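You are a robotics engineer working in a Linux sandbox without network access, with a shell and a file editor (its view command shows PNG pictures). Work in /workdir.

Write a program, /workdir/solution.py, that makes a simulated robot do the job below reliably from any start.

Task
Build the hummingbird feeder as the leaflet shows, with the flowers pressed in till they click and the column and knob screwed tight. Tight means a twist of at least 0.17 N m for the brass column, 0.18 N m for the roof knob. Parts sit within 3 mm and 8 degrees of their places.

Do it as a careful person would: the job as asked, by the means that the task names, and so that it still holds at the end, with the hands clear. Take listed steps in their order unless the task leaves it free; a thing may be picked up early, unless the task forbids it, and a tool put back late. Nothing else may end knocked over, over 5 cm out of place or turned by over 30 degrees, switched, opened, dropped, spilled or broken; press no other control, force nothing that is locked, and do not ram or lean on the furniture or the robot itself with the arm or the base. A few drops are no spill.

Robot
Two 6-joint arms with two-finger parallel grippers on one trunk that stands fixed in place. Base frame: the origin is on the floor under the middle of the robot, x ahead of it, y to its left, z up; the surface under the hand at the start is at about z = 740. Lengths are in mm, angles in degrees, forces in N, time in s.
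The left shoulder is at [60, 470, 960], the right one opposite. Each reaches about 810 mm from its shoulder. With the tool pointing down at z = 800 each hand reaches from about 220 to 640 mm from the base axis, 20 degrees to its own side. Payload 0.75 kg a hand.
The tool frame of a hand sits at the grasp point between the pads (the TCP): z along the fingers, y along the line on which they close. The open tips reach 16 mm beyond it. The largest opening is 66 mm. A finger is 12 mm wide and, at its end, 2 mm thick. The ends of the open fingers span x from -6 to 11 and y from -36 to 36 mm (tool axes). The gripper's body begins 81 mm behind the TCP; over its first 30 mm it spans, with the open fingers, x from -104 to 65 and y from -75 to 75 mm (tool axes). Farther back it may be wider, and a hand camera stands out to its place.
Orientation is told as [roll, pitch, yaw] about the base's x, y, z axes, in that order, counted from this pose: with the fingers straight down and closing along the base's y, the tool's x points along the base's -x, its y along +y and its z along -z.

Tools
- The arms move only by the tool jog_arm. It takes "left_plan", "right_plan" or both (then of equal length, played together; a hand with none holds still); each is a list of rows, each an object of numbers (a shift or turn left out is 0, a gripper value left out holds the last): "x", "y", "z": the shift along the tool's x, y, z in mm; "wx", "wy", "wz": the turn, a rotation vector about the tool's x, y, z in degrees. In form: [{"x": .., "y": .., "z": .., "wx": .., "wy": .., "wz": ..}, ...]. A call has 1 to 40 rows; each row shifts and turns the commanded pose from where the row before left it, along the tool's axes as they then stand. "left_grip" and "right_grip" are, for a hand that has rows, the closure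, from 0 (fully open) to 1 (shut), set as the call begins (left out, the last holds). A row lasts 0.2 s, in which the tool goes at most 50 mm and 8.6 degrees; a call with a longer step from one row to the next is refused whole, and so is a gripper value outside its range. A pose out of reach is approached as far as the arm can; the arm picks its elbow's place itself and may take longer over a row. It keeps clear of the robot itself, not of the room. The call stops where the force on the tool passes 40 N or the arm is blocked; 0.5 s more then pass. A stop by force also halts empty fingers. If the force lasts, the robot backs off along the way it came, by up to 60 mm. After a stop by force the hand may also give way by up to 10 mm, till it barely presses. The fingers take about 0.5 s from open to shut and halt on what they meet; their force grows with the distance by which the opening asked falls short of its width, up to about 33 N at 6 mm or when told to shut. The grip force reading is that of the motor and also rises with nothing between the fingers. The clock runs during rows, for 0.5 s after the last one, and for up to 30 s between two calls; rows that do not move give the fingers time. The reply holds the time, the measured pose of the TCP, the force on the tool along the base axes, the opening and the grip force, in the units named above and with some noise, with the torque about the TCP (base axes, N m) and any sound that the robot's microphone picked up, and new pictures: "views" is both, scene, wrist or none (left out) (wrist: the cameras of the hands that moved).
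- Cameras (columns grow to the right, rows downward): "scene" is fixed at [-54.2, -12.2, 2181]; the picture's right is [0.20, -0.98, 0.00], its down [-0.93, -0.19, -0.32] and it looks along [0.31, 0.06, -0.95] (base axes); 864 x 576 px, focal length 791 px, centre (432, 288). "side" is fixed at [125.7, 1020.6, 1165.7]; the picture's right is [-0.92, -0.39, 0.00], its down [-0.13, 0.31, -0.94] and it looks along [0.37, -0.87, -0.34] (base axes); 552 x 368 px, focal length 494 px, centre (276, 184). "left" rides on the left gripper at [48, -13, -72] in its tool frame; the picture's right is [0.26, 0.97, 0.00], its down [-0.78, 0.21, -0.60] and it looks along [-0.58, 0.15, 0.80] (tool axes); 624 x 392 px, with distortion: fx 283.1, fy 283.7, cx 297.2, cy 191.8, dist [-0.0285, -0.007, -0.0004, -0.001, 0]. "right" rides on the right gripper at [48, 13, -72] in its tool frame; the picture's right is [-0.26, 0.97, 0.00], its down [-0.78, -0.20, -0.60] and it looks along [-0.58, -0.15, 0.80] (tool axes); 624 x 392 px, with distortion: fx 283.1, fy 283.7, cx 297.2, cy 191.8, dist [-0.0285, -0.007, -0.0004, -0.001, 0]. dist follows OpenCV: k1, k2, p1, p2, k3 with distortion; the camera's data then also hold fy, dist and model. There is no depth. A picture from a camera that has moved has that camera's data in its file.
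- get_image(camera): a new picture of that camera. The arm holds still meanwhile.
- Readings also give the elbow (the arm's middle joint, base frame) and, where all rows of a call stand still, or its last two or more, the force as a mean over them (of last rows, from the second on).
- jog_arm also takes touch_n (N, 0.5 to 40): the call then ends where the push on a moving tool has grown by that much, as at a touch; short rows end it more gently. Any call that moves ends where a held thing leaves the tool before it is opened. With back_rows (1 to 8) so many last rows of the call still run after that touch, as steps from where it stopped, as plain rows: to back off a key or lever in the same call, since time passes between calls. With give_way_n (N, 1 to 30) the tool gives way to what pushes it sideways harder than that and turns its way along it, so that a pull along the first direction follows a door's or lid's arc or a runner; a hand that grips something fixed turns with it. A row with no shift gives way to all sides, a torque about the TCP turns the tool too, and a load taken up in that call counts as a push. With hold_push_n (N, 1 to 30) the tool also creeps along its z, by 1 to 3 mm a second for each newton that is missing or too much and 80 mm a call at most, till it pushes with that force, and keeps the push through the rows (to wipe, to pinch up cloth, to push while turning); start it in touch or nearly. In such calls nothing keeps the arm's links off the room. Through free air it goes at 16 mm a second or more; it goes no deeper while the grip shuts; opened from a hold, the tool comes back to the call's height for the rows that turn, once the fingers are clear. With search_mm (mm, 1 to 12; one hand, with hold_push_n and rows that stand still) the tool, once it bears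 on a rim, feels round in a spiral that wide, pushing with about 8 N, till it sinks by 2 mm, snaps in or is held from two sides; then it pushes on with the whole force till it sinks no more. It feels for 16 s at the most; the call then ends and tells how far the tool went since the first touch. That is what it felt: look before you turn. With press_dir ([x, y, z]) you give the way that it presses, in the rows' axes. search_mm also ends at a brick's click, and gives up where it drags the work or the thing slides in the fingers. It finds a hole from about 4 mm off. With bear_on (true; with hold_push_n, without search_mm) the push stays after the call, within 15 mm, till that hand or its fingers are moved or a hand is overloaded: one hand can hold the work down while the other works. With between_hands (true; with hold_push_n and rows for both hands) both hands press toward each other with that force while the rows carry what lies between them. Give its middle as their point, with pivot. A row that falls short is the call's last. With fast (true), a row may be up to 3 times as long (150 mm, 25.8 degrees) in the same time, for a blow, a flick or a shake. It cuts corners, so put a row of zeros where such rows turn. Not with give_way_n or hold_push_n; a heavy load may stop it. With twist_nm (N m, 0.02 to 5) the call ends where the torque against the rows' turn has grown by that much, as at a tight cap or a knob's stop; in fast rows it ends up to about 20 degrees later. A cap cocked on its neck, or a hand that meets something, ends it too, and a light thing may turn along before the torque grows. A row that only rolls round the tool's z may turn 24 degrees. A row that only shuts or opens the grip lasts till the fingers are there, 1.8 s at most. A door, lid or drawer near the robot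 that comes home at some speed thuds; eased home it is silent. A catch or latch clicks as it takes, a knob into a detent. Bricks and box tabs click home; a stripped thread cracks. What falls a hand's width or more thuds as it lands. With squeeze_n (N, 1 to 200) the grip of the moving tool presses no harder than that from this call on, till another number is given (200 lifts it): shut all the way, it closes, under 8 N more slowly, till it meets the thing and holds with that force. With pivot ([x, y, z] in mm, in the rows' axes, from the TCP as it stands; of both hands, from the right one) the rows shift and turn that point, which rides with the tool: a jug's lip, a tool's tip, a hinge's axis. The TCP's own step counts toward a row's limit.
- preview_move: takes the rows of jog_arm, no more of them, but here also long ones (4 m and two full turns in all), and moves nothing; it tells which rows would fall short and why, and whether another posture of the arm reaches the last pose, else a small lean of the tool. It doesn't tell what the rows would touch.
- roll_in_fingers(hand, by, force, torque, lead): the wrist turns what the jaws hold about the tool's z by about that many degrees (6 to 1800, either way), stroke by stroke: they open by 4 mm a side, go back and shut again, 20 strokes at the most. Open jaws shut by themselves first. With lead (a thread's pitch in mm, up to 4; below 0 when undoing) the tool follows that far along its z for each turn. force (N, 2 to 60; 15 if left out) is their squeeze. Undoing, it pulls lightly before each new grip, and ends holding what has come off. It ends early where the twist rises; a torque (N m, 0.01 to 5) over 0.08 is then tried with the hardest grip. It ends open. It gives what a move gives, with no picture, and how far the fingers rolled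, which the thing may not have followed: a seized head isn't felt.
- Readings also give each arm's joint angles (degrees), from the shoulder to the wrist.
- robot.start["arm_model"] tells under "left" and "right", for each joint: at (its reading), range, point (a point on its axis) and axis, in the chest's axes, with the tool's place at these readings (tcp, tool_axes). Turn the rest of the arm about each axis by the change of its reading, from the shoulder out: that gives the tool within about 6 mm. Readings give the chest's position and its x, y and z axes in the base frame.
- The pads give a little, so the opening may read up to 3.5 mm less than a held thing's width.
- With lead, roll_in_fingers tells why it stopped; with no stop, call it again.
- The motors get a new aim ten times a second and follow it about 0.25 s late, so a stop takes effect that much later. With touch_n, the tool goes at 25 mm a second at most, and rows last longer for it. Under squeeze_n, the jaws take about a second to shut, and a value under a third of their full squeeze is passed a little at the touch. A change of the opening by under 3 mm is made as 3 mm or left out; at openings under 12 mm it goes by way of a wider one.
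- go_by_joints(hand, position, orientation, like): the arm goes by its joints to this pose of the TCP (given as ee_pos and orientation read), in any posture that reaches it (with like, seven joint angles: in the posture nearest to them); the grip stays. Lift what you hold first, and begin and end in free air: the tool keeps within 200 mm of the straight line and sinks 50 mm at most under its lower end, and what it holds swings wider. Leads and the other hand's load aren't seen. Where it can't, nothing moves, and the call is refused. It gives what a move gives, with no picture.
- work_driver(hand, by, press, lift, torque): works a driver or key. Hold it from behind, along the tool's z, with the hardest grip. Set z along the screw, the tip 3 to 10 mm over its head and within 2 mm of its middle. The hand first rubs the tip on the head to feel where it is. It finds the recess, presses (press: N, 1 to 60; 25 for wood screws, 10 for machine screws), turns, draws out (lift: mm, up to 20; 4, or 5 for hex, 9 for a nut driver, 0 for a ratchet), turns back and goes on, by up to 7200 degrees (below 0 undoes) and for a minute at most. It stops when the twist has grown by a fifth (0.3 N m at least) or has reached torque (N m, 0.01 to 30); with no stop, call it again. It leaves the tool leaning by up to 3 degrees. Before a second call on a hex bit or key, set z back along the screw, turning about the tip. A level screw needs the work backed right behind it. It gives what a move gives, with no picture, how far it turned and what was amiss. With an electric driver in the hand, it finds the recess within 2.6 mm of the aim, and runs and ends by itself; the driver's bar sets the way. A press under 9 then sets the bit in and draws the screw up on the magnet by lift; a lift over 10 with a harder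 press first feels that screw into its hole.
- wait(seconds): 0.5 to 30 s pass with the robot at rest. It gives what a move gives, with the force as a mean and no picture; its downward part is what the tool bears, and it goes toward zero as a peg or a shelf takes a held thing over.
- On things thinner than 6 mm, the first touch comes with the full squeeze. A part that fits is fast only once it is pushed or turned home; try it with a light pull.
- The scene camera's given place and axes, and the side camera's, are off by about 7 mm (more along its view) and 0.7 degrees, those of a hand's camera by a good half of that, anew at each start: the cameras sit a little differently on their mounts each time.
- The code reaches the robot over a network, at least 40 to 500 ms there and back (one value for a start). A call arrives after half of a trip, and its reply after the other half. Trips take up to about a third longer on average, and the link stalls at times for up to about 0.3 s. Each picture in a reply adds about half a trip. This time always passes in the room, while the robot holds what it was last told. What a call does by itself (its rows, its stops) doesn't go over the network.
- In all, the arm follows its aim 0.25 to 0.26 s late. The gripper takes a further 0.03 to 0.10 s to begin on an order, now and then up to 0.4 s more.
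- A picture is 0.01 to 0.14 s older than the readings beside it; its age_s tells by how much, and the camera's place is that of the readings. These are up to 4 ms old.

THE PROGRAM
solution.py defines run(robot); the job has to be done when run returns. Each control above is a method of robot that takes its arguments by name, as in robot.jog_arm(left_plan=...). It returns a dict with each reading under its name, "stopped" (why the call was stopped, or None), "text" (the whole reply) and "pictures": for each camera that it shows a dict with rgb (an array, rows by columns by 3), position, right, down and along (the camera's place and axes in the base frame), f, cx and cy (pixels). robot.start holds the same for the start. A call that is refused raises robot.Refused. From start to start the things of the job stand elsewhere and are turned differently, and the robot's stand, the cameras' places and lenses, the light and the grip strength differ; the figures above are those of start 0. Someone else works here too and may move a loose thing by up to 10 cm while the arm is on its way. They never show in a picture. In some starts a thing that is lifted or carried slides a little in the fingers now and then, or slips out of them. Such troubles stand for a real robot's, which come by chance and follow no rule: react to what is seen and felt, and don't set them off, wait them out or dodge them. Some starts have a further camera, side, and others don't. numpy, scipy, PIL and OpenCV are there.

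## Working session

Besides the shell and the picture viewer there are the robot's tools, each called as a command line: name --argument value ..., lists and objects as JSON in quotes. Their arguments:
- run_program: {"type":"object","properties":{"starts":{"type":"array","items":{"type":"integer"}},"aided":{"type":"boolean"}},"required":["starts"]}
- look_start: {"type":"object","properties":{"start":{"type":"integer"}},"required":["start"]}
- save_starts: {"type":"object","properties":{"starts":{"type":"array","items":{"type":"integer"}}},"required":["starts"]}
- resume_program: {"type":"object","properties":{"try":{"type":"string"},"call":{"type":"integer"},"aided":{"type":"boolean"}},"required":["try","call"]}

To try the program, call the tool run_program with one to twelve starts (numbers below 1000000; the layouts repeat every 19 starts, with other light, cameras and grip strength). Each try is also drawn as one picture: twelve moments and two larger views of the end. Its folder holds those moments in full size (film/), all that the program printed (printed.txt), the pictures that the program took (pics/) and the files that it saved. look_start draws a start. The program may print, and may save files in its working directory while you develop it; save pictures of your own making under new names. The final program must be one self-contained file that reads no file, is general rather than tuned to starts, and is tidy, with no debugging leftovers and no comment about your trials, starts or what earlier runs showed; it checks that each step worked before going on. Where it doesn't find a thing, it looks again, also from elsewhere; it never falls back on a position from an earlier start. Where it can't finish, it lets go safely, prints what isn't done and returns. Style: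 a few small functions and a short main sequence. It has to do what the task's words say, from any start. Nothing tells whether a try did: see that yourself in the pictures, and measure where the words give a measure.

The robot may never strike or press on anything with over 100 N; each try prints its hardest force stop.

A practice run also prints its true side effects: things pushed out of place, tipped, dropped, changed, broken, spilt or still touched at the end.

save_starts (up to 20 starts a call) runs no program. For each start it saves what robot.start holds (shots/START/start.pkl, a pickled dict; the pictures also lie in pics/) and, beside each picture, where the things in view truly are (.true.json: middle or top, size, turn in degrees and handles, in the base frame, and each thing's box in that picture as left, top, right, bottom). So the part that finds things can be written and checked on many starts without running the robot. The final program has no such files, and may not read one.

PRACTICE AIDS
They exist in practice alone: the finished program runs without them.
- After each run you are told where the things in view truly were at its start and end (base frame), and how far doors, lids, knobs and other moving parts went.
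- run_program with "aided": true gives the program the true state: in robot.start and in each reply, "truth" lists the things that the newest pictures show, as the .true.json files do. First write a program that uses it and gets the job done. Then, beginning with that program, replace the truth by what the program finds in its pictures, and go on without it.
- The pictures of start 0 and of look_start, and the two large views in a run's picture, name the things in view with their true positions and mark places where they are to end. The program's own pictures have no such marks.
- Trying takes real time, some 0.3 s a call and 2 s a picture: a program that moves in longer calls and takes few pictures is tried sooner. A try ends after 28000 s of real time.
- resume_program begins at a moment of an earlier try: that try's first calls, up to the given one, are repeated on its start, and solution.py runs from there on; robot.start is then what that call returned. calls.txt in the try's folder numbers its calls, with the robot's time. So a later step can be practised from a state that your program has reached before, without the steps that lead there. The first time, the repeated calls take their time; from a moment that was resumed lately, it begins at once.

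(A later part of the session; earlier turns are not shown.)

```bash
cd /workdir; ls; wc -l src/*.py
```

```text
__pycache__
arm.py
build.py
core.py
dev.py
dev2.py
devkit.py
dump.py
ed.py
exp.py
final.py
fn.sh
geo.py
gfit.py
lg.sh
lib0.py
mont.py
old
pics
pk.py
plot.py
pv.py
runs
shots
solution.py
src
start0
sw.py
t1.py
t10.py
t11.py
t12.py
t13.py
t14.py
t15.py
t16.py
t17.py
t18.py
t19.py
t2.py
t20.py
t21.py
t22.py
t23.py
t24.py
t25.py
t26.py
t27.py
t28.py
t29.py
t3.py
t30.py
t31.py
t32.py
t33.py
t34.py
t35.py
t4.py
t5.py
t6.py
t7.py
t8.py
t9.py
v
  200 src/a_geometry.py
  267 src/b_vision.py
  201 src/c_arm.py
   94 src/d_parts.py
  193 src/d_search.py
  202 src/e_paths.py
  226 src/f_job.py
  264 src/g_steps.py
  182 src/h_build.py
 1829 total
```

```bash
cd /workdir; cat src/a_geometry.py src/b_vision.py
```

```text
"""Builds the hummingbird feeder with two arms. Lengths are in mm, angles in degrees, poses are 4 x 4 matrices."""
import contextlib
import copy
import functools
import itertools
import operator

import cv2
import numpy as np
from numpy.linalg import inv, norm
from scipy.ndimage import maximum_filter
from scipy.sparse import coo_matrix
from scipy.sparse.csgraph import connected_components
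from scipy.spatial import ConvexHull, cKDTree
from scipy.spatial.transform import Rotation

TABLE = 740.0
UP = np.array([0, 0, 1.0])
HERE = np.eye(4)
DOWN = np.diag([-1.0, 1, -1, 1])
first = operator.itemgetter(0)


class Trouble(Exception):
    """A step did not work."""


class NoWay(Trouble):
    """A move was not begun."""


# ---------------------------------------------------------------- poses

def pose(shift=(0, 0, 0), turn=(0, 0, 0)):
    """The pose made of a shift and a rotation vector or matrix."""
    T = np.eye(4)
    T[:3, :3] = Rotation.from_rotvec(turn, degrees=True).as_matrix() if np.ndim(turn) == 1 else turn
    T[:3, 3] = shift
    return T


def spin(axis, angle):
    """The turn about the x, y or z axis."""
    i, j = {'x': (1, 2), 'y': (2, 0), 'z': (0, 1)}[axis]
    T = np.eye(4)
    T[i, i] = T[j, j] = np.cos(np.radians(angle))
    T[j, i] = np.sin(np.radians(angle))
    T[i, j] = -T[j, i]
    return T


def lift(height):
    return pose(UP * height)


def twist(T):
    """The shift and the rotation vector of a pose, as six numbers."""
    return np.r_[T[:3, 3], Rotation.from_matrix(T[:3, :3]).as_rotvec(degrees=True)]


def untwist(x):
    return pose(x[:3], x[3:])


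def apply(T, points):
    return np.asarray(points) @ T[:3, :3].T + T[:3, 3]


def unit(v):
    return v / (norm(v, axis=-1, keepdims=True) + 1e-12)


def wrap(angle, period=360):
    return (angle + period / 2) % period - period / 2


def bearing(v):
    return np.degrees(np.arctan2(v[1], v[0]))


def lean(T):
    """The angle between a pose's z axis and the vertical."""
    return np.degrees(np.arccos(np.clip(T[2, 2], -1, 1)))


def between(A, B, step=10.0):
    """Poses along the straight way from A to B."""
    x = twist(inv(A) @ B)
    n = int(max(norm(x[:3]) / step, norm(x[3:]) / 4)) + 1
    return [A @ untwist(x * k / n) for k in range(1, n + 1)]


# ---------------------------------------------------------------- shapes

def ring(radius, z, n, at=(0, 0)):
    a = (np.arange(n) + .5) * 2 * np.pi / n
    return np.c_[at[0] + radius * np.cos(a), at[1] + radius * np.sin(a), np.full(n, float(z))]


def line(a, b, n):
    """Points of a straight edge, each with its direction."""
    return np.c_[a + np.outer((np.arange(n) + .5) / n, b - a), np.tile(unit(b - a), (n, 1))]


class Lump:
    """A convex body, perhaps with a hole, that hides what lies behind it."""

    def __init__(self, corners, hole=None):
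        planes = ConvexHull(corners).equations
        self.planes = planes[np.unique(planes.round(4), axis=0, return_index=True)[1]]
        self.hole = hole
        self.fixed = np.zeros((0, 6))

    def edges(self, eye):
        return self.fixed

    def span(self, points, rays, grow):
        """How far along each ray it enters and leaves the body."""
        room = grow - (points @ self.planes[:, :3].T + self.planes[:, 3])
        rate = rays @ self.planes[:, :3].T
        t = room / np.where(np.abs(rate) < 1e-9, 1e-9, rate)
        return np.where(rate <= -1e-9, t, -1e9).max(1), np.where(rate > -1e-9, t, 1e9).min(1)


class Solid(Lump):
    """An upright cone or prism. `show` names the edges to look for: bottom rim, top rim, walls."""

    def __init__(self, r0, z0, r1, z1, show='btw', sides=0, at=(0, 0), hole=None):
        self.ends, self.at, self.contour = ((r0, z0), (r1, z1)), np.array(at, float), 'w' in show and not sides
        corner = 1 / np.cos(np.pi / sides) if sides else 1
        low, high = (ring(r * corner, z, sides or 24, at) for r, z in self.ends)
        super().__init__(np.r_[low, high], hole)
        edges = [self.fixed] + ([hole.fixed] if hole else [])
        for rim, corners, (r, z) in zip('bt', (low, high), self.ends):
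            if rim in show and sides:
                edges += [line(a, b, 2 + int(norm(a - b) / 6)) for a, b in zip(corners, np.roll(corners, 1, 0))]
            elif rim in show:
                n = 10 + int(r * .7)
                edges.append(np.c_[ring(r, z, n, at), np.cross(UP, ring(1, 0, n))])
        if 'w' in show and sides:
            edges += [line(a, b, 2 + int(norm(a - b) / 7)) for a, b in zip(low, high)]
        self.fixed = np.concatenate(edges)
        profile = [(r0, z0), (r1, z1)] + [(0, z1)] * ('t' in show and not hole)
        self.skin = np.concatenate([ring(r, z, 3 + int(r * .9), at) for a, b in zip(profile, profile[1:])
                                    for r, z in np.linspace(a, b, 2 + int(norm(np.subtract(a, b)) / 9))])
        self.core = ring((r0 + r1) / 4 + (hole.ends[0][0] / 2 if hole else 0), (z0 + z1) / 2, 2 + int(r0 / 3), at)

    def edges(self, eye):
        (r0, z0), (r1, z1) = self.ends
        away = eye[:2] - self.at
        cos = (r0 + (r1 - r0) * (eye[2] - z0) / (z1 - z0)) / (norm(away) + 1e-9)
        if not self.contour or abs(cos) >= 1:
            return self.fixed
        sides = [np.array([np.cos(a), np.sin(a)]) for a in np.radians(bearing(away)) + np.arccos(cos) * np.array([-1, 1])]
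        return np.concatenate([self.fixed] + [line(np.r_[self.at + r0 * u, z0], np.r_[self.at + r1 * u, z1], 6) for u in sides])


class Placed:
    """A solid at a pose within a larger shape."""

    def __init__(self, solid, T):
        self.solid, self.pose, self.back = solid, T, inv(T)
        self.hole = solid.hole and Placed(solid.hole, T)
        self.skin, self.core = apply(T, solid.skin), apply(T, solid.core)

    def edges(self, eye):
        edges = self.solid.edges(apply(self.back, eye))
        return np.c_[apply(self.pose, edges[:, :3]), edges[:, 3:] @ self.back[:3, :3]]

    def span(self, points, rays, grow):
        return self.solid.span(apply(self.back, points), rays @ self.pose[:3, :3], grow)


def hidden(solids, points, eye, grow=-.2):
    """Which points the solids hide from the eye."""
    far = norm(eye - points, axis=1)
    rays = (eye - points) / far[:, None]
    out = np.zeros(len(points), bool)
    for solid in solids:
        enter, leave = solid.span(points, rays, grow)
        enter, leave = np.maximum(enter, .3), np.minimum(leave, far)
        hit = enter < leave
        if solid.hole:
            first, last = solid.hole.span(points, rays, .3 - min(grow, 0))
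            hit &= (enter < first) | (leave > last)
        out |= hit
    return out


FINGER = [[(8, 0, 16), (8, 2, 16), (-1, 0, 16), (-1, 2, 16), (19.5, 5.5, -40), (19.5, 26.5, -40), (-29, 7.6, -62), (-29, 30, -62)],
          [(x, y, z) for x, z in ((20, -40), (27, -44), (31, -51), (31, -58), (22, -80), (-20, -80), (-20, -60)) for y in (6.5, 36)]]
FINGER_EDGES = [((8.46, 2.74, 14), (16.35, 19.67, -25), 14), ((7.5, 0, 15.8), (0, -.1, 15.4), 4), ((-2.54, .17, 12), (-23.08, 5.91, -45), 14)]


def both_fingers(points, width):
    return [(np.array(points) + [0, width / 2, 0]) * [1, side, 1] for side in (-1, 1)]


def finger_lumps(width):
    return [Lump(corners) for piece in FINGER for corners in both_fingers(piece, width)]
from a_geometry import *  # BUILD


# ---------------------------------------------------------------- pictures

def camera_pose(picture):
    axes = np.array([picture['right'], picture['down'], picture['along']]).T
    return pose(picture['position'], Rotation.from_matrix(axes).as_matrix())


class View:
    """A picture of a hand's camera, freed of distortion, with the joint readings that go with it."""

    def __init__(self, arm, picture):
        self.focal, self.middle = np.array([picture['f'], picture['fy']]), np.array([picture['cx'], picture['cy']])
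        self.size = np.array(picture['rgb'].shape[1::-1])
        self.lens = K = np.r_[np.c_[np.diag(self.focal), self.middle], [UP]]
        maps = cv2.initUndistortRectifyMap(K, np.array(picture['dist'], float), None, K, self.size.tolist(), cv2.CV_32F)
        self.rgb = cv2.remap(picture['rgb'], *maps, cv2.INTER_CUBIC, borderMode=cv2.BORDER_REPLICATE)
        self.tone = cv2.GaussianBlur(np.sqrt(self.rgb.astype(np.float32) * 255), (0, 0), .6)
        self.arm, self.q = arm, backward(arm.shoulder, camera_pose(picture) @ inv(arm.stated_mount), arm.q)
        self.fingers, self.other_hand = finger_lumps(arm.width), ([], HERE)  # a hand is its shape and its pose
        self.locate()

    def locate(self):
        self.tool = self.arm.tool(self.q)
        self.camera = self.tool @ self.arm.mount()
        self.eye = self.camera[:3, 3]

    def project(self, points):
        p = (points - self.eye) @ self.camera[:3, :3]
        return p[..., :2] / np.maximum(p[..., 2:], 1) * self.focal + self.middle

    def rays(self, pixels):
        """Directions in the camera's own axes."""
        return unit(np.c_[(pixels - self.middle) / self.focal, np.ones(len(pixels))])

    def sees(self, points, blockers=()):
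        pixels = self.project(points)
        free = ((pixels > 4) & (pixels < self.size - 5)).all(1)
        for solids, T in [(self.fingers, self.tool), self.other_hand, *blockers]:
            free[free] = ~hidden(solids, apply(inv(T), points[free]), apply(inv(T), self.eye), grow=1.)
        return free

    def clear(self):
        """1 for the pixels that the hands don't cover, else 0."""
        pixels = np.stack(np.meshgrid(*(np.arange(2., n, 4) for n in self.size)), -1)
        free = self.sees(apply(self.camera, 300 * self.rays(pixels.reshape(-1, 2)))).reshape(pixels.shape[:2])
        return cv2.erode(cv2.resize(np.float32(free), self.size.tolist(), interpolation=cv2.INTER_NEAREST), np.ones((9, 9)))

    def outline(self, solids, T, blockers=()):
        """The visible edge points of a shape at a pose, with their pixels and their normals in the picture."""
        eye = apply(inv(T), self.eye)
        edges = np.concatenate([solid.edges(eye) for solid in solids])
        edges = edges[~hidden(solids, edges[:, :3], eye)]
        edges = edges[self.sees(apply(T, edges[:, :3]), blockers)]
        pixels, normals = self.normals(edges, T)
        apart = np.unique(pixels // 4 @ [1, 1000], return_index=True)[1]
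        return edges[apart, :3], pixels[apart], normals[apart]

    def normals(self, edges, T):
        pixels = self.project(apply(T, edges[:, :3]))
        along = unit(self.project(apply(T, edges[:, :3] + .1 * edges[:, 3:])) - pixels)
        return pixels, np.c_[-along[:, 1], along[:, 0]]

    def slopes(self, pixels, normals, reach):
        """Steps along each normal, and how fast the picture changes at each of them."""
        steps = np.arange(-np.ceil(reach) - 1, np.ceil(reach) + 1.01, .5)
        grid = pixels[:, None] + steps[:, None] * normals[:, None]
        profile = sum(sample(self.tone, grid + k * normals[:, None, ::-1] * [1, -1]) for k in (-1, 0, 1)) / 3
        return steps[1:-1], norm(profile[:, 2:] - profile[:, :-2], axis=2)

    def nearest_edges(self, pixels, normals, sigma):
        """How far along each normal the likeliest edge of the picture lies, and a weight from 0 to 1."""
        steps, slope = self.slopes(pixels, normals, 2.5 * sigma)
        a, b, c = slope[:, :-2], slope[:, 1:-1], slope[:, 2:]
        peak = (b >= a) & (b > c)
        offset = steps[1:-1] + .25 * (a - c) / np.minimum(a - 2 * b + c, -1e-6) * peak
        weight = peak * b ** 2 / (b ** 2 + 36) * np.exp(-.5 * (offset / sigma) ** 2)
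        best = np.arange(len(pixels)), weight.argmax(1)
        return offset[best], weight[best]

    def rates(self, points, pixels, normals, nudged):
        """How far each edge point moves along its normal when the shape takes these poses, each nudged by .01."""
        return np.array([((self.project(apply(T, points)) - pixels) * normals).sum(1) / .01 for T in nudged])


def sample(image, pixels):
    return cv2.remap(image, pixels.astype(np.float32), None, cv2.INTER_LINEAR, borderMode=cv2.BORDER_REPLICATE)


def scan(solids, T, views, moves, blockers=()):
    """Tries small moves of a shape from the pose T; gives how far the one that meets the most edges stands out, and that move."""
    score, count, poses = np.zeros(len(moves)), 5, moves @ T
    for view in views:
        points, pixels, normals = view.outline(solids, T, blockers)
        if len(points):
            pixels = view.project(points @ poses[:, :3, :3].transpose(0, 2, 1) + poses[:, None, :3, 3])
            slope = norm(sample(view.tone, pixels + .7 * normals) - sample(view.tone, pixels - .7 * normals), axis=2)
            score += (slope / (slope + 14)).sum(1)
            count += len(points)
    return (score.max() - np.median(score)) / count, moves[score.argmax()]


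@functools.cache
def shifts(reach, axes=(0, 1)):
    """A square grid of shifts along two axes."""
    steps = np.linspace(-reach, reach, max(21, reach * 4 // 3 + 1))
    moves = np.tile(HERE, (len(steps) ** 2, 1, 1))
    moves[:, axes, 3] = list(itertools.product(steps, repeat=2))
    return moves


def adjust(shapes, views, place, spread, sigmas=(3, 2, 1.5, 1, 1), start=0):
    """Finds the numbers x that lay the shapes' edges on those of the pictures; also gives each shape's share of edges that match.

    place(x)[i][k] is the pose of shape k in view i. `spread` tells how far from zero each number may be.
    """
    x, spread = np.zeros(len(spread)) + start, np.array(spread, float)
    for sigma in sigmas:
        poses, nudged = place(x), [place(x + .01 * e) for e in np.eye(len(x))]
        stiffness, pull, matched = np.diag(spread ** -2), -x / spread ** 2, np.zeros((len(shapes), 2))
        for (i, view), (k, solids) in itertools.product(enumerate(views), enumerate(shapes)):
            points, pixels, normals = view.outline(solids, poses[i][k], [other for n, other in enumerate(zip(shapes, poses[i])) if n != k])
            if len(points):
                offset, weight = view.nearest_edges(pixels, normals, sigma)
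                rates = view.rates(points, pixels, normals, [other[i][k] for other in nudged]) / sigma
                stiffness, pull = stiffness + rates * weight @ rates.T, pull + rates * weight @ offset / sigma
                matched[k] += weight.sum(), len(weight)
        x = x + np.linalg.solve(stiffness, pull)
    return x, matched[:, 0] / (matched[:, 1] + 5)


def fit(solids, guess, pivot, views, spread, **options):
    """Fits one shape to the views; gives its score and its pose. The spread is told in the axes of the pivot."""
    offset = inv(pivot) @ guess
    x, scores = adjust([solids], views, lambda x: [[pivot @ untwist(x) @ offset]] * len(views), spread, **options)
    return scores[0], pivot @ untwist(x) @ offset


# ---------------------------------------------------------------- calibration

ERROR_SPREAD = np.array([1.2, .4, .4, 3.5, 2, 3] + [4, 4, 4, .35, .35, .35] + [3, 3, 3])


def features(view):
    """Directions and descriptors of a picture's distinct spots."""
    keys, marks = cv2.SIFT_create(contrastThreshold=.02).detectAndCompute(cv2.cvtColor(view.rgb, cv2.COLOR_RGB2GRAY), None)
    rays, mount = view.rays(np.array([key.pt for key in keys]) - .25), view.arm.mount()
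    free = ~hidden(view.fingers, apply(mount, 300 * rays), mount[:3, 3], grow=4)
    return rays[free], np.sqrt(marks / marks.sum(1, keepdims=True))[free]


def matches(a, b):
    likeness = a @ b.T
    best, (second, first) = likeness.argmax(1), np.partition(likeness, -2, axis=1)[:, -2:].T
    good = np.flatnonzero((likeness.argmax(0)[best] == np.arange(len(a))) & (1 - first < .6 * (1 - second)))
    return np.c_[good, best[good]]


def descend(residuals, x, spread, scales):
    """Robust least squares, with x drawn toward zero as its spread tells."""
    for scale in scales:
        r = residuals(x)
        rates = np.array([residuals(x + .01 * e) - r for e in np.eye(len(x))]) / .01
        weighted = rates / (scale ** 2 + r ** 2)
        x = x - np.linalg.solve(weighted @ rates.T + np.diag(spread ** -2), weighted @ r + x / spread ** 2)
    return x


def find_fingers(arm, views):
    """Sets a camera's mount by the open fingers, which all its views share; gives their misfit as a function of its errors."""
    still = copy.copy(views[0])
    still.tone = np.median([view.tone for view in views], 0)
    edges = np.concatenate([line(*ends, n) for a, b, n in FINGER_EDGES for ends in both_fingers([a, b], 66)])

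    def seen(errors):
        still.camera = arm.stated_mount @ untwist(errors)
        still.eye = still.camera[:3, 3]
        return still.normals(edges, HERE)

    normals = seen(np.zeros(6))[1]
    grid = np.array(list(itertools.product(np.arange(-17, 17.1, .8), np.arange(-17, 17.1, .8), np.arange(-15, 16, 3))))
    pixels = still.project(edges[:, :3] - (grid @ arm.stated_mount[:3, :3].T)[:, None])
    contrast = norm(sample(still.tone, pixels + 3 * normals) - sample(still.tone, pixels - 3 * normals), axis=2)
    errors = np.r_[grid[np.minimum(contrast, 120).sum(1).argmax()], 0, 0, 0]
    for sigma in (3, 2, 1.5, 1, 1, 1):
        pixels, normals = seen(errors)
        offset, weight = still.nearest_edges(pixels, normals, sigma)
        misfit = lambda e: (((seen(e)[0] - pixels) * normals).sum(1) - offset) * np.sqrt(weight)
        errors = descend(misfit, errors, ERROR_SPREAD[6:12], [sigma])
    arm.errors[6:12] = errors
    return misfit


def calibrate(arms, views):
    """Finds the errors of the joint readings, camera mounts and shoulders from spots that several pictures share."""
    misfits = [find_fingers(arm, [view for view in views if view.arm is arm]) for arm in arms]
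    rays, marks = zip(*map(features, views))
    begins = np.cumsum([0] + [len(r) for r in rays])
    rays, owner = np.concatenate(rays), np.repeat(np.arange(len(views)), np.diff(begins))
    pairs = (matches(marks[i], marks[j]) + begins[[i, j]] for i, j in itertools.combinations(range(len(views)), 2))
    pairs = np.concatenate([p for p in pairs if len(p) >= 15])

    def sight(x):
        for arm, errors in zip(arms, x.reshape(2, -1)):
            arm.errors = errors
        cameras = np.array([view.arm.tool(view.q) @ view.arm.mount() for view in views])[owner]
        return cameras[:, :3, 3], np.einsum('nij,nj->ni', cameras[:, :3, :3], rays)

    def pair_gaps(x):
        eyes, lines = sight(x)
        a, b = (np.cross(eyes[pairs[:, 1]] - eyes[pairs[:, 0]], lines[k]) for k in pairs.T)
        return views[0].focal[0] * (a * lines[pairs[:, 1]]).sum(1) / np.sqrt((a * a + b * b).sum(1))

    def track_gaps(x):
        eyes, lines = (a[used] for a in sight(x))
        across = np.eye(3) - lines[:, :, None] * lines[:, None]
        spots = np.linalg.solve((gather @ across.reshape(-1, 9)).reshape(-1, 3, 3) + 1e-9 * np.eye(3),
                                (gather @ np.einsum('nij,nj->ni', across, eyes))[..., None])[..., 0]
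        return views[0].focal[0] * np.cross(unit(spots[track] - eyes), lines).ravel()

    def with_fingers(gaps):
        return lambda x: np.concatenate([gaps(x)] + [misfit(e[6:12]) for misfit, e in zip(misfits, x.reshape(2, -1))])

    spread = np.tile(ERROR_SPREAD, 2)
    x = descend(with_fingers(pair_gaps), np.concatenate([arm.errors for arm in arms]), spread, np.repeat([30, 20, 12, 8, 5, 3, 2, 1], 2))
    good = pairs[np.abs(pair_gaps(x)) < 1]
    label = connected_components(coo_matrix((np.ones(len(good)), good.T), (len(rays),) * 2), directed=False)[1]
    used = np.flatnonzero(np.bincount(label)[label] >= 3)
    track = np.unique(label[used], return_inverse=True)[1]
    gather = coo_matrix((np.ones(len(used)), (track, np.arange(len(used))))).tocsr()
    gaps = track_gaps(descend(with_fingers(track_gaps), x, spread, [.5] * 5))
    for view in views:
        view.locate()
    print('calibration', len(pairs), len(good), len(used), np.median(np.abs(gaps)).round(3))  # DEV
    return len(good) > .25 * len(pairs) and np.median(np.abs(gaps)) < .3


# ---------------------------------------------------------------- the arms' geometry

ELBOW, FOREARM, HAND = np.array([59.55, 0, 300]), 300.0, 199.8
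STRETCH = norm(ELBOW) + FOREARM
LOWEST, HIGHEST = np.array([-170, -100, 5, -170, -100, -170]), np.array([170, 67, 173, 170, 121, 170])


def forward(shoulder, q):
    elbow = pose(shoulder, HERE[:3, :3]) @ spin('z', q[0]) @ spin('y', q[1]) @ pose(ELBOW, HERE[:3, :3])
    T = elbow @ spin('y', q[2])
    T[:3, 3] += FOREARM * T[:3, 2]
    T = T @ spin('z', q[3]) @ spin('y', q[4]) @ spin('z', q[5])
    T[:3, 3] += HAND * T[:3, 2]
    return T


def backward(shoulder, T, near):
    """The joint angles for a pose of the tool, with the wrist turned the way that is nearest to `near`."""
    wrist = T[:3, 3] - HAND * T[:3, 2] - shoulder
    far, upper, rake = norm(wrist), norm(ELBOW), np.arctan2(ELBOW[0], ELBOW[2])
    raised = np.arccos(min(1, (upper ** 2 + far ** 2 - FOREARM ** 2) / (2 * upper * far)))
    bent = np.arccos(min(1, (far ** 2 - upper ** 2 - FOREARM ** 2) / (2 * upper * FOREARM)))
    q = np.r_[bearing(wrist), np.degrees([np.arccos(wrist[2] / far) - raised - rake, bent + rake])]
    M = (spin('z', q[0]) @ spin('y', q[1] + q[2])).T @ T
    q = np.r_[q, bearing(M[:, 2]), lean(M), bearing(M[2, :2] * [-1, 1])]
    flipped = wrap(q * [1, 1, 1, 1, -1, 1] + [0, 0, 0, 180, 0, 180])
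    return min(q, flipped, key=lambda option: np.abs(option - near)[3:5].sum())
```

```bash
cd /workdir; cat src/c_arm.py src/d_parts.py
```

```text
from b_vision import *  # BUILD


# ---------------------------------------------------------------- moving an arm

FINE = np.array([.04, .06, .06, .15, .1, .3])  # joint errors too small to chase
STIFFNESS = np.array([2.3, 4.8, 5.5, 1.8, 2.8, .5])  # of the joints, in N m a degree
OPEN = 66.0
PAD = pose([3.5, 0, 8])  # the middle of the gripping pads, in the tool's frame


def box(xs, ys, zs):
    axes = [np.linspace(low, high, 2 + int((high - low) / 22)) for low, high in (xs, ys, zs)]
    return np.array(list(itertools.product(*axes)))


BODY = np.concatenate([box((-30, 34), (-75, 75), (-130, -81)), box((-104, -30), (-25, 25), (-160, -100)),
                       box((34, 68), (-22, 22), (-100, -70)), box((-30, 30), (-35, 35), (-230, -130))])
FINGER_POINTS = np.concatenate([line(np.array(FINGER[0][k], float), np.array(FINGER[0][k + 4], float), 8)[:, :3] for k in range(4)]
                               + [line(np.array([3.5, 2, 16]), np.array([-5, 28, -50]), 8)[:, :3], *FINGER])


def fingers(width):
    return np.concatenate(both_fingers(FINGER_POINTS, width))


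class Arm:
    """One arm: where it truly is, and commands that allow for its joints' friction."""

    def __init__(self, robot, side):
        self.robot, self.side, self.other = robot, side, None
        self.shoulder = np.array([60, 470 if side == 'left' else -470, 960.])
        self.errors = np.zeros(15)  # of the six joints, the camera's mount and the shoulder's place
        self.q = self.aim = np.array([0, 0, 90, 0, 90, 0.])
        self.slack = np.zeros(6)
        self.read(robot.start)
        self.forget_aim()
        self.stated_mount = inv(forward(self.shoulder, self.q)) @ camera_pose(robot.start['pictures'][side])
        self.load = self.hold = None  # the part in the hand and its pose in the tool's frame
        self.clicks = 0

    def tool(self, q=None):
        return forward(self.shoulder + self.errors[12:], (self.q if q is None else q) + self.errors[:6])

    def mount(self):
        return self.stated_mount @ untwist(self.errors[6:12])

    def solve(self, T, near=None):
        return backward(self.shoulder + self.errors[12:], T, self.q if near is None else near) - self.errors[:6]

    def reach_left(self, T):
        return STRETCH - norm(T[:3, 3] - HAND * T[:3, 2] - self.shoulder - self.errors[12:])

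    def friction(self, q):
        """How far each joint trails its command."""
        return np.array([.2, max(.4, .003 * (norm(forward(0 * UP, q)[:2, 3]) - 120)), .3, .2, .25, .25])

    def read(self, reply):
        turn = Rotation.from_euler('xyz', reply[self.side + '_orientation'], degrees=True).as_matrix()
        rough = np.delete(reply[self.side + '_joint angles'], 2) * np.where([1, 0, 0, 1, 0, 1], -np.sign(self.shoulder[1]), 1)
        self.note_joints(backward(self.shoulder, pose(reply[self.side + '_ee_pos'], turn) @ DOWN, rough))
        self.width, self.reply = reply[self.side + '_width'], reply

    def note_joints(self, q):
        self.slack, self.q = np.clip(self.slack - (q - self.q), -self.friction(q), self.friction(q)), q

    def call(self, control, **options):
        try:
            reply = getattr(self.robot, control)(**options)
        except self.robot.Refused as refusal:
            self.forget_aim()
            raise Trouble(f'the robot refused: {refusal}')
        if self.side + '_ee_pos' in reply:
            self.read(reply)
            self.other.read(reply)
        self.robot.note(self, reply)  # DEV
        self.clicks += 'snap' in reply['text'] or 'click' in reply['text']
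        return reply

    def forget_aim(self):
        """To be called when the robot has set the command to where the hand is."""
        self.aim, self.slack = self.q, np.zeros(6)

    def rows_to(self, aim):
        """The rows that take the command to these joint angles."""
        A, B = forward(self.shoulder, self.aim), forward(self.shoulder, aim)
        x = twist(inv(A) @ B)
        n = 1 + int(max(norm(x[:3]) / 45, norm(x[3:]) / 8))
        stops = [untwist(x * k / n) for k in range(n + 1)]
        self.aim, self.slack = aim, self.slack + aim - self.aim
        return [dict(zip(('x', 'y', 'z', 'wx', 'wy', 'wz'), twist(inv(C) @ D).tolist())) for C, D in zip(stops, stops[1:])]

    def sag(self):
        """By how much the command leads the joints, other than for friction or for a hard push."""
        force = np.array(self.force())
        return self.aim - self.q - self.slack + self.yielding(force * (1 - 12 / max(12, norm(force))))

    def rows(self, goals, gain=1.0):
        """The rows that take the joints through these angles, each command leading its goal by the friction."""
        rows, last, lead, sag = [], self.q, self.slack, self.sag()
        for goal in goals:
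            way = goal - last
            needed = .8 * self.friction(goal) * np.tanh(way / FINE)
            lead = np.where((np.abs(way) > FINE) & (lead * np.sign(way) > np.abs(needed)), lead, needed)
            rows += self.rows_to(last + gain * way + sag + lead)
            last = goal
        return rows

    def push(self, shift=(0, 0, 0), turn=(0, 0, 0), step=10.0, **options):
        """Shifts and turns the command in the base's axes, however the hand follows."""
        A = self.tool(self.aim)
        B = pose(A[:3, 3] + shift, turn) @ pose(turn=A[:3, :3])
        return self.jog([row for T in between(A, B, step) for row in self.rows_to(self.solve(T, self.aim))], **options)

    def yielding(self, force):
        """By how much the joints' command has to lead for the tip to exert a force."""
        travel = np.array([self.tip(self.tool(self.q + np.degrees(e) / 1000)) for e in np.eye(6)]) - self.tip(self.tool())
        return travel @ force / STIFFNESS

    def steer(self, aim):
        """Eases the command over to these joint angles."""
        self.jog([row for step in np.linspace(self.aim, aim, 4)[1:] for row in self.rows_to(step)])

    def press(self, force):
        """Presses straight down by so many newtons more."""
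        self.steer(self.aim + self.yielding(-force * UP))

    def roll(self, angle, **options):
        """Turns the last joint alone, clockwise as the hand sees it."""
        n = 1 + int(abs(angle) / (12 if options else 22))
        self.aim = self.aim + np.eye(6)[5] * angle
        self.jog([{'wz': float(angle / n)}] * n, **options)

    def force(self):
        return self.reply[self.side + '_wrist_force']

    def squeezing(self):
        return self.reply[self.side + '_finger_force'] > 7

    def twist(self):
        """The torque that resists such a turn."""
        return -forward(self.shoulder, self.q)[:3, 2] @ self.reply[self.side + '_moment']

    def jog(self, rows, opening=None, **options):
        """Plays rows."""
        if opening is not None:
            options[self.side + '_grip'] = float(np.clip(1 - opening / OPEN, 0, 1))
        for k in range(0, len(rows), 40):
            reply = self.call('jog_arm', **{self.side + '_plan': rows[k:k + 40]}, **options)
            if reply['stopped'] or 'short' in reply['text'] or 'hold_push_n' in options:
                self.robot.remarks(reply) and print('  jog:', self.side, self.robot.remarks(reply)[:260])  # DEV
                self.forget_aim()
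            if reply['stopped'] and not {'twist_nm', 'touch_n'} & set(options):
                raise Trouble(f"the {self.side} hand was stopped: {reply['stopped']}")

    def move(self, T, step=30.0, **options):
        """Goes straight to a pose of the tool."""
        goals = [self.q]
        for P in between(self.tool(), T, step):
            goals.append(self.solve(P, goals[-1]))
        return self.jog(self.rows(goals[1:]), **options)

    def tip(self, T):
        """Where the load's origin, or else the middle of the pads, is with the tool at T."""
        return (T @ (self.hold if self.load else PAD))[:3, 3]

    def miss(self, T):
        """The shift of the tip and the turn, in the base's axes, by which the tool is off a pose."""
        now = self.tool()
        return np.r_[self.tip(now) - self.tip(T), twist(now @ inv(T))[3:]]

    def settle(self, T, across=.8, height=2.0, tries=6):
        """Corrects until the tip is this near to its place, or until something is in the way; returns the miss."""
        start = self.tool(self.aim)[:3, 3] - self.tool()[:3, 3]
        for _ in range(tries):
            miss = self.miss(T)
            near = norm(miss[:2]) < across and abs(miss[2]) < height and norm(miss[3:]) < across + .3
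            landed = miss[2] > height and self.force()[2] > 9
            if near or landed or norm(self.tool(self.aim)[:3, 3] - self.tool()[:3, 3] - start) > 22 and norm(miss[:3]) > 2:
                break
            self.jog(self.rows([self.solve(T)], gain=.75))
        return self.miss(T)[:3]

    def grip(self, opening, squeeze=200):
        self.jog([{}], opening=opening, squeeze_n=squeeze)

    def look(self):
        view = View(self, self.call('get_image', camera=self.side)['pictures'][self.side])
        view.other_hand = finger_lumps(self.other.width) + [Lump(BODY)], self.other.tool()
        self.note_joints(view.q)
        return view

    def points(self, q, whole=True):
        """Points all over the forearm and the hand, in the base frame; the whole includes the fingers and the load."""
        T = self.tool(q)
        elbow = self.shoulder + apply(spin('z', q[0]) @ spin('y', q[1]), ELBOW)
        points = [apply(T, BODY), line(elbow, apply(T, -HAND * UP), 8)[:, :3] - 25 * UP]
        if whole:
            points += [apply(T, fingers(self.width))]
            points += [apply(T @ self.hold, self.load.kind.skin)] if self.load else []
        return np.concatenate(points)
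from c_arm import *  # BUILD


# ---------------------------------------------------------------- the parts

class Kind:
    """A sort of part: its shape (origin in the middle of the underside), symmetry, colour, the height and width at
    which it is gripped, the tilts at which it can lie, and the turns that bring a pair of its faces across y."""

    def __init__(self, name, solids, sides, colour, grip, width, tilts=(0,), faces=None):
        self.name, self.solids, self.sides, self.colour = name, solids, sides, np.array(colour, float)
        self.grip, self.width, self.tilts = grip, width, tilts
        self.faces = faces or np.arange(0, 360, 360 / (sides or 24))
        self.lying = next((tilt for tilt in tilts if tilt), 0)
        self.skin, self.core = np.concatenate([solid.skin for solid in solids]), np.concatenate([solid.core for solid in solids])
        self.height, self.radius = self.skin[:, 2].max(), norm(self.skin[:, :2], axis=1).max()
        self.small = self.radius < 20

    def with_flower(self, port):
        solids = [Solid(8, 5, 8, 17, '', at=port), Solid(14, 17, 14, 20, '', at=port)]
        return Kind(self.name, self.solids + solids, self.sides, self.colour, self.grip, self.width)

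    def resting(self, tilt, yaw):
        """A pose on the table, with the middle of the part over the origin."""
        T = spin('z', yaw) @ spin('y', tilt) @ lift(-self.height / 2)
        return lift(TABLE - apply(T, self.skin)[:, 2].min()) @ T


def hub(bottom, top):
    return Solid(13, bottom, 13, top, 'tw', 4, hole=Solid(6.6, -1, 6.6, top, 't', 4))


def cup(radius, bottom, top):
    return Solid(radius, bottom, radius, top, 'bt', hole=Solid(radius - 3.2, 4.5, radius - 3.2, top, 't'))


def petal(at):
    solid = Solid(5.4, 24, 4.3, 26.6, 'bt', at=at)
    solid.fixed = solid.fixed[(solid.fixed[:, :2] - at) @ at > 0]
    return solid


PORTS = [(43, 0), (0, 43), (-43, 0), (0, -43)]
SPOKES = [Placed(Solid(2.5, 13, 2.5, 72, 'w', 4), lift(2.3) @ spin('z', angle) @ spin('y', 90)) for angle in (0, 90, 180, 270)]
POST, STUD = 152, 169.5
FOOT = Kind('foot', [Solid(59.6, 0, 59.6, 11.5, 'bt'), Solid(6, 11.5, 6, POST, 'tw', 4), Solid(3.6, POST, 3.6, STUD, 'tw')], 4, (58, 82, 29), 102, 12)
MOAT = Kind('ant moat', [Solid(35, 0, 35, 3.8, ''), cup(40, 3.8, 18), hub(4, 34)], 4, (14, 45, 58), 28, 26)
SPACER = Kind('spacer', [Solid(15, 0, 15, 34, hole=Solid(8.8, -1, 8.8, 34, 't'))], 0, (150, 110, 40), 26, 30, (0, 90))
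PERCH = Kind('perch ring', [Solid(78.5, 2.5, 78.5, 3, 't', hole=Solid(72.3, -1, 72.3, 3, 't')), hub(0, 20), *SPOKES], 4, (40, 32, 14), 16, 26)
BASIN = Kind('basin', [cup(61.4, 0, 28), hub(4, 28)], 4, (152, 127, 80), 22, 26)
COVER = Kind('cover', [Solid(63, 0, 63, 5, 'bt'), hub(5, 20)] + [Solid(4.5, 2, 4.5, 5, 't', at=at) for at in PORTS], 4, (186, 44, 10), 16, 26)
ROOF = Kind('roof', [Solid(67.7, 0, 67.7, 3, 'bt'), Solid(67.7, 3, 13, 21, ''), Solid(13, 21, 13, 34, hole=Solid(4.5, 0, 4.5, 34, 't'))], 0, (48, 132, 63), 31, 26)
FLOWER = Kind('flower', [Solid(3.6, 0, 3.6, 12, 'bw'), Solid(8, 12, 8, 24, 'bw'), *map(petal, ring(9, 0, 6)[:, :2]),
                         Solid(4, 26, 4, 27, 't', hole=Solid(1.5, 26, 1.5, 27, 't'))], 6, (225, 168, 42), 25, 27, (0, 65, 180), range(15, 360, 30))
COLUMN = Kind('column', [Solid(11, 0, 11, 56, sides=6), Solid(4, 0, 4, 9, 'b'), Solid(3.5, 56, 3.3, 83.3, 'tw')], 6, (180, 120, 8), 27, 23, (90, 0), range(30, 360, 60))
KNOB = Kind('knob', [Solid(8.8, 0, 8.8, 6, 'bw'), Solid(13.2, 6, 13.2, 17, sides=8), Solid(13.2, 17, 1.9, 30, 't', 8)], 8, (200, 46, 20), 14, 27, (0, 90, 139))
KINDS = [FOOT, MOAT, PERCH, BASIN, COVER, ROOF, SPACER, COLUMN, KNOB] + 4 * [FLOWER]


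class Part:
    def __init__(self, kind, T):
        self.kind, self.pose = kind, T
        self.level = 0  # its height in the feeder
        self.handle = None  # the height and width of a place to grip other than the usual one

    @contextlib.contextmanager
    def held_at(self, *handle):
        self.handle = handle
        try:
            yield
        finally:
            self.handle = None

    @property
    def upturned(self):
        return self.kind is FLOWER and lean(self.pose) > 160

    @property
    def grip(self):
        return self.handle[0] if self.handle else 11 if self.upturned else self.kind.grip

    @property
    def width(self):
        return self.handle[1] if self.handle else 15 if self.upturned else self.kind.width

    def grasp(self, tilt):
        """A pose of the tool in the part's frame, with the fingers closing along y."""
        return lift(self.grip) @ spin('y', -tilt) @ DOWN @ inv(PAD)

    def points(self):
        return apply(self.pose, self.kind.skin)

    def middle(self):
        return apply(self.pose, UP * self.kind.height / 2)
```

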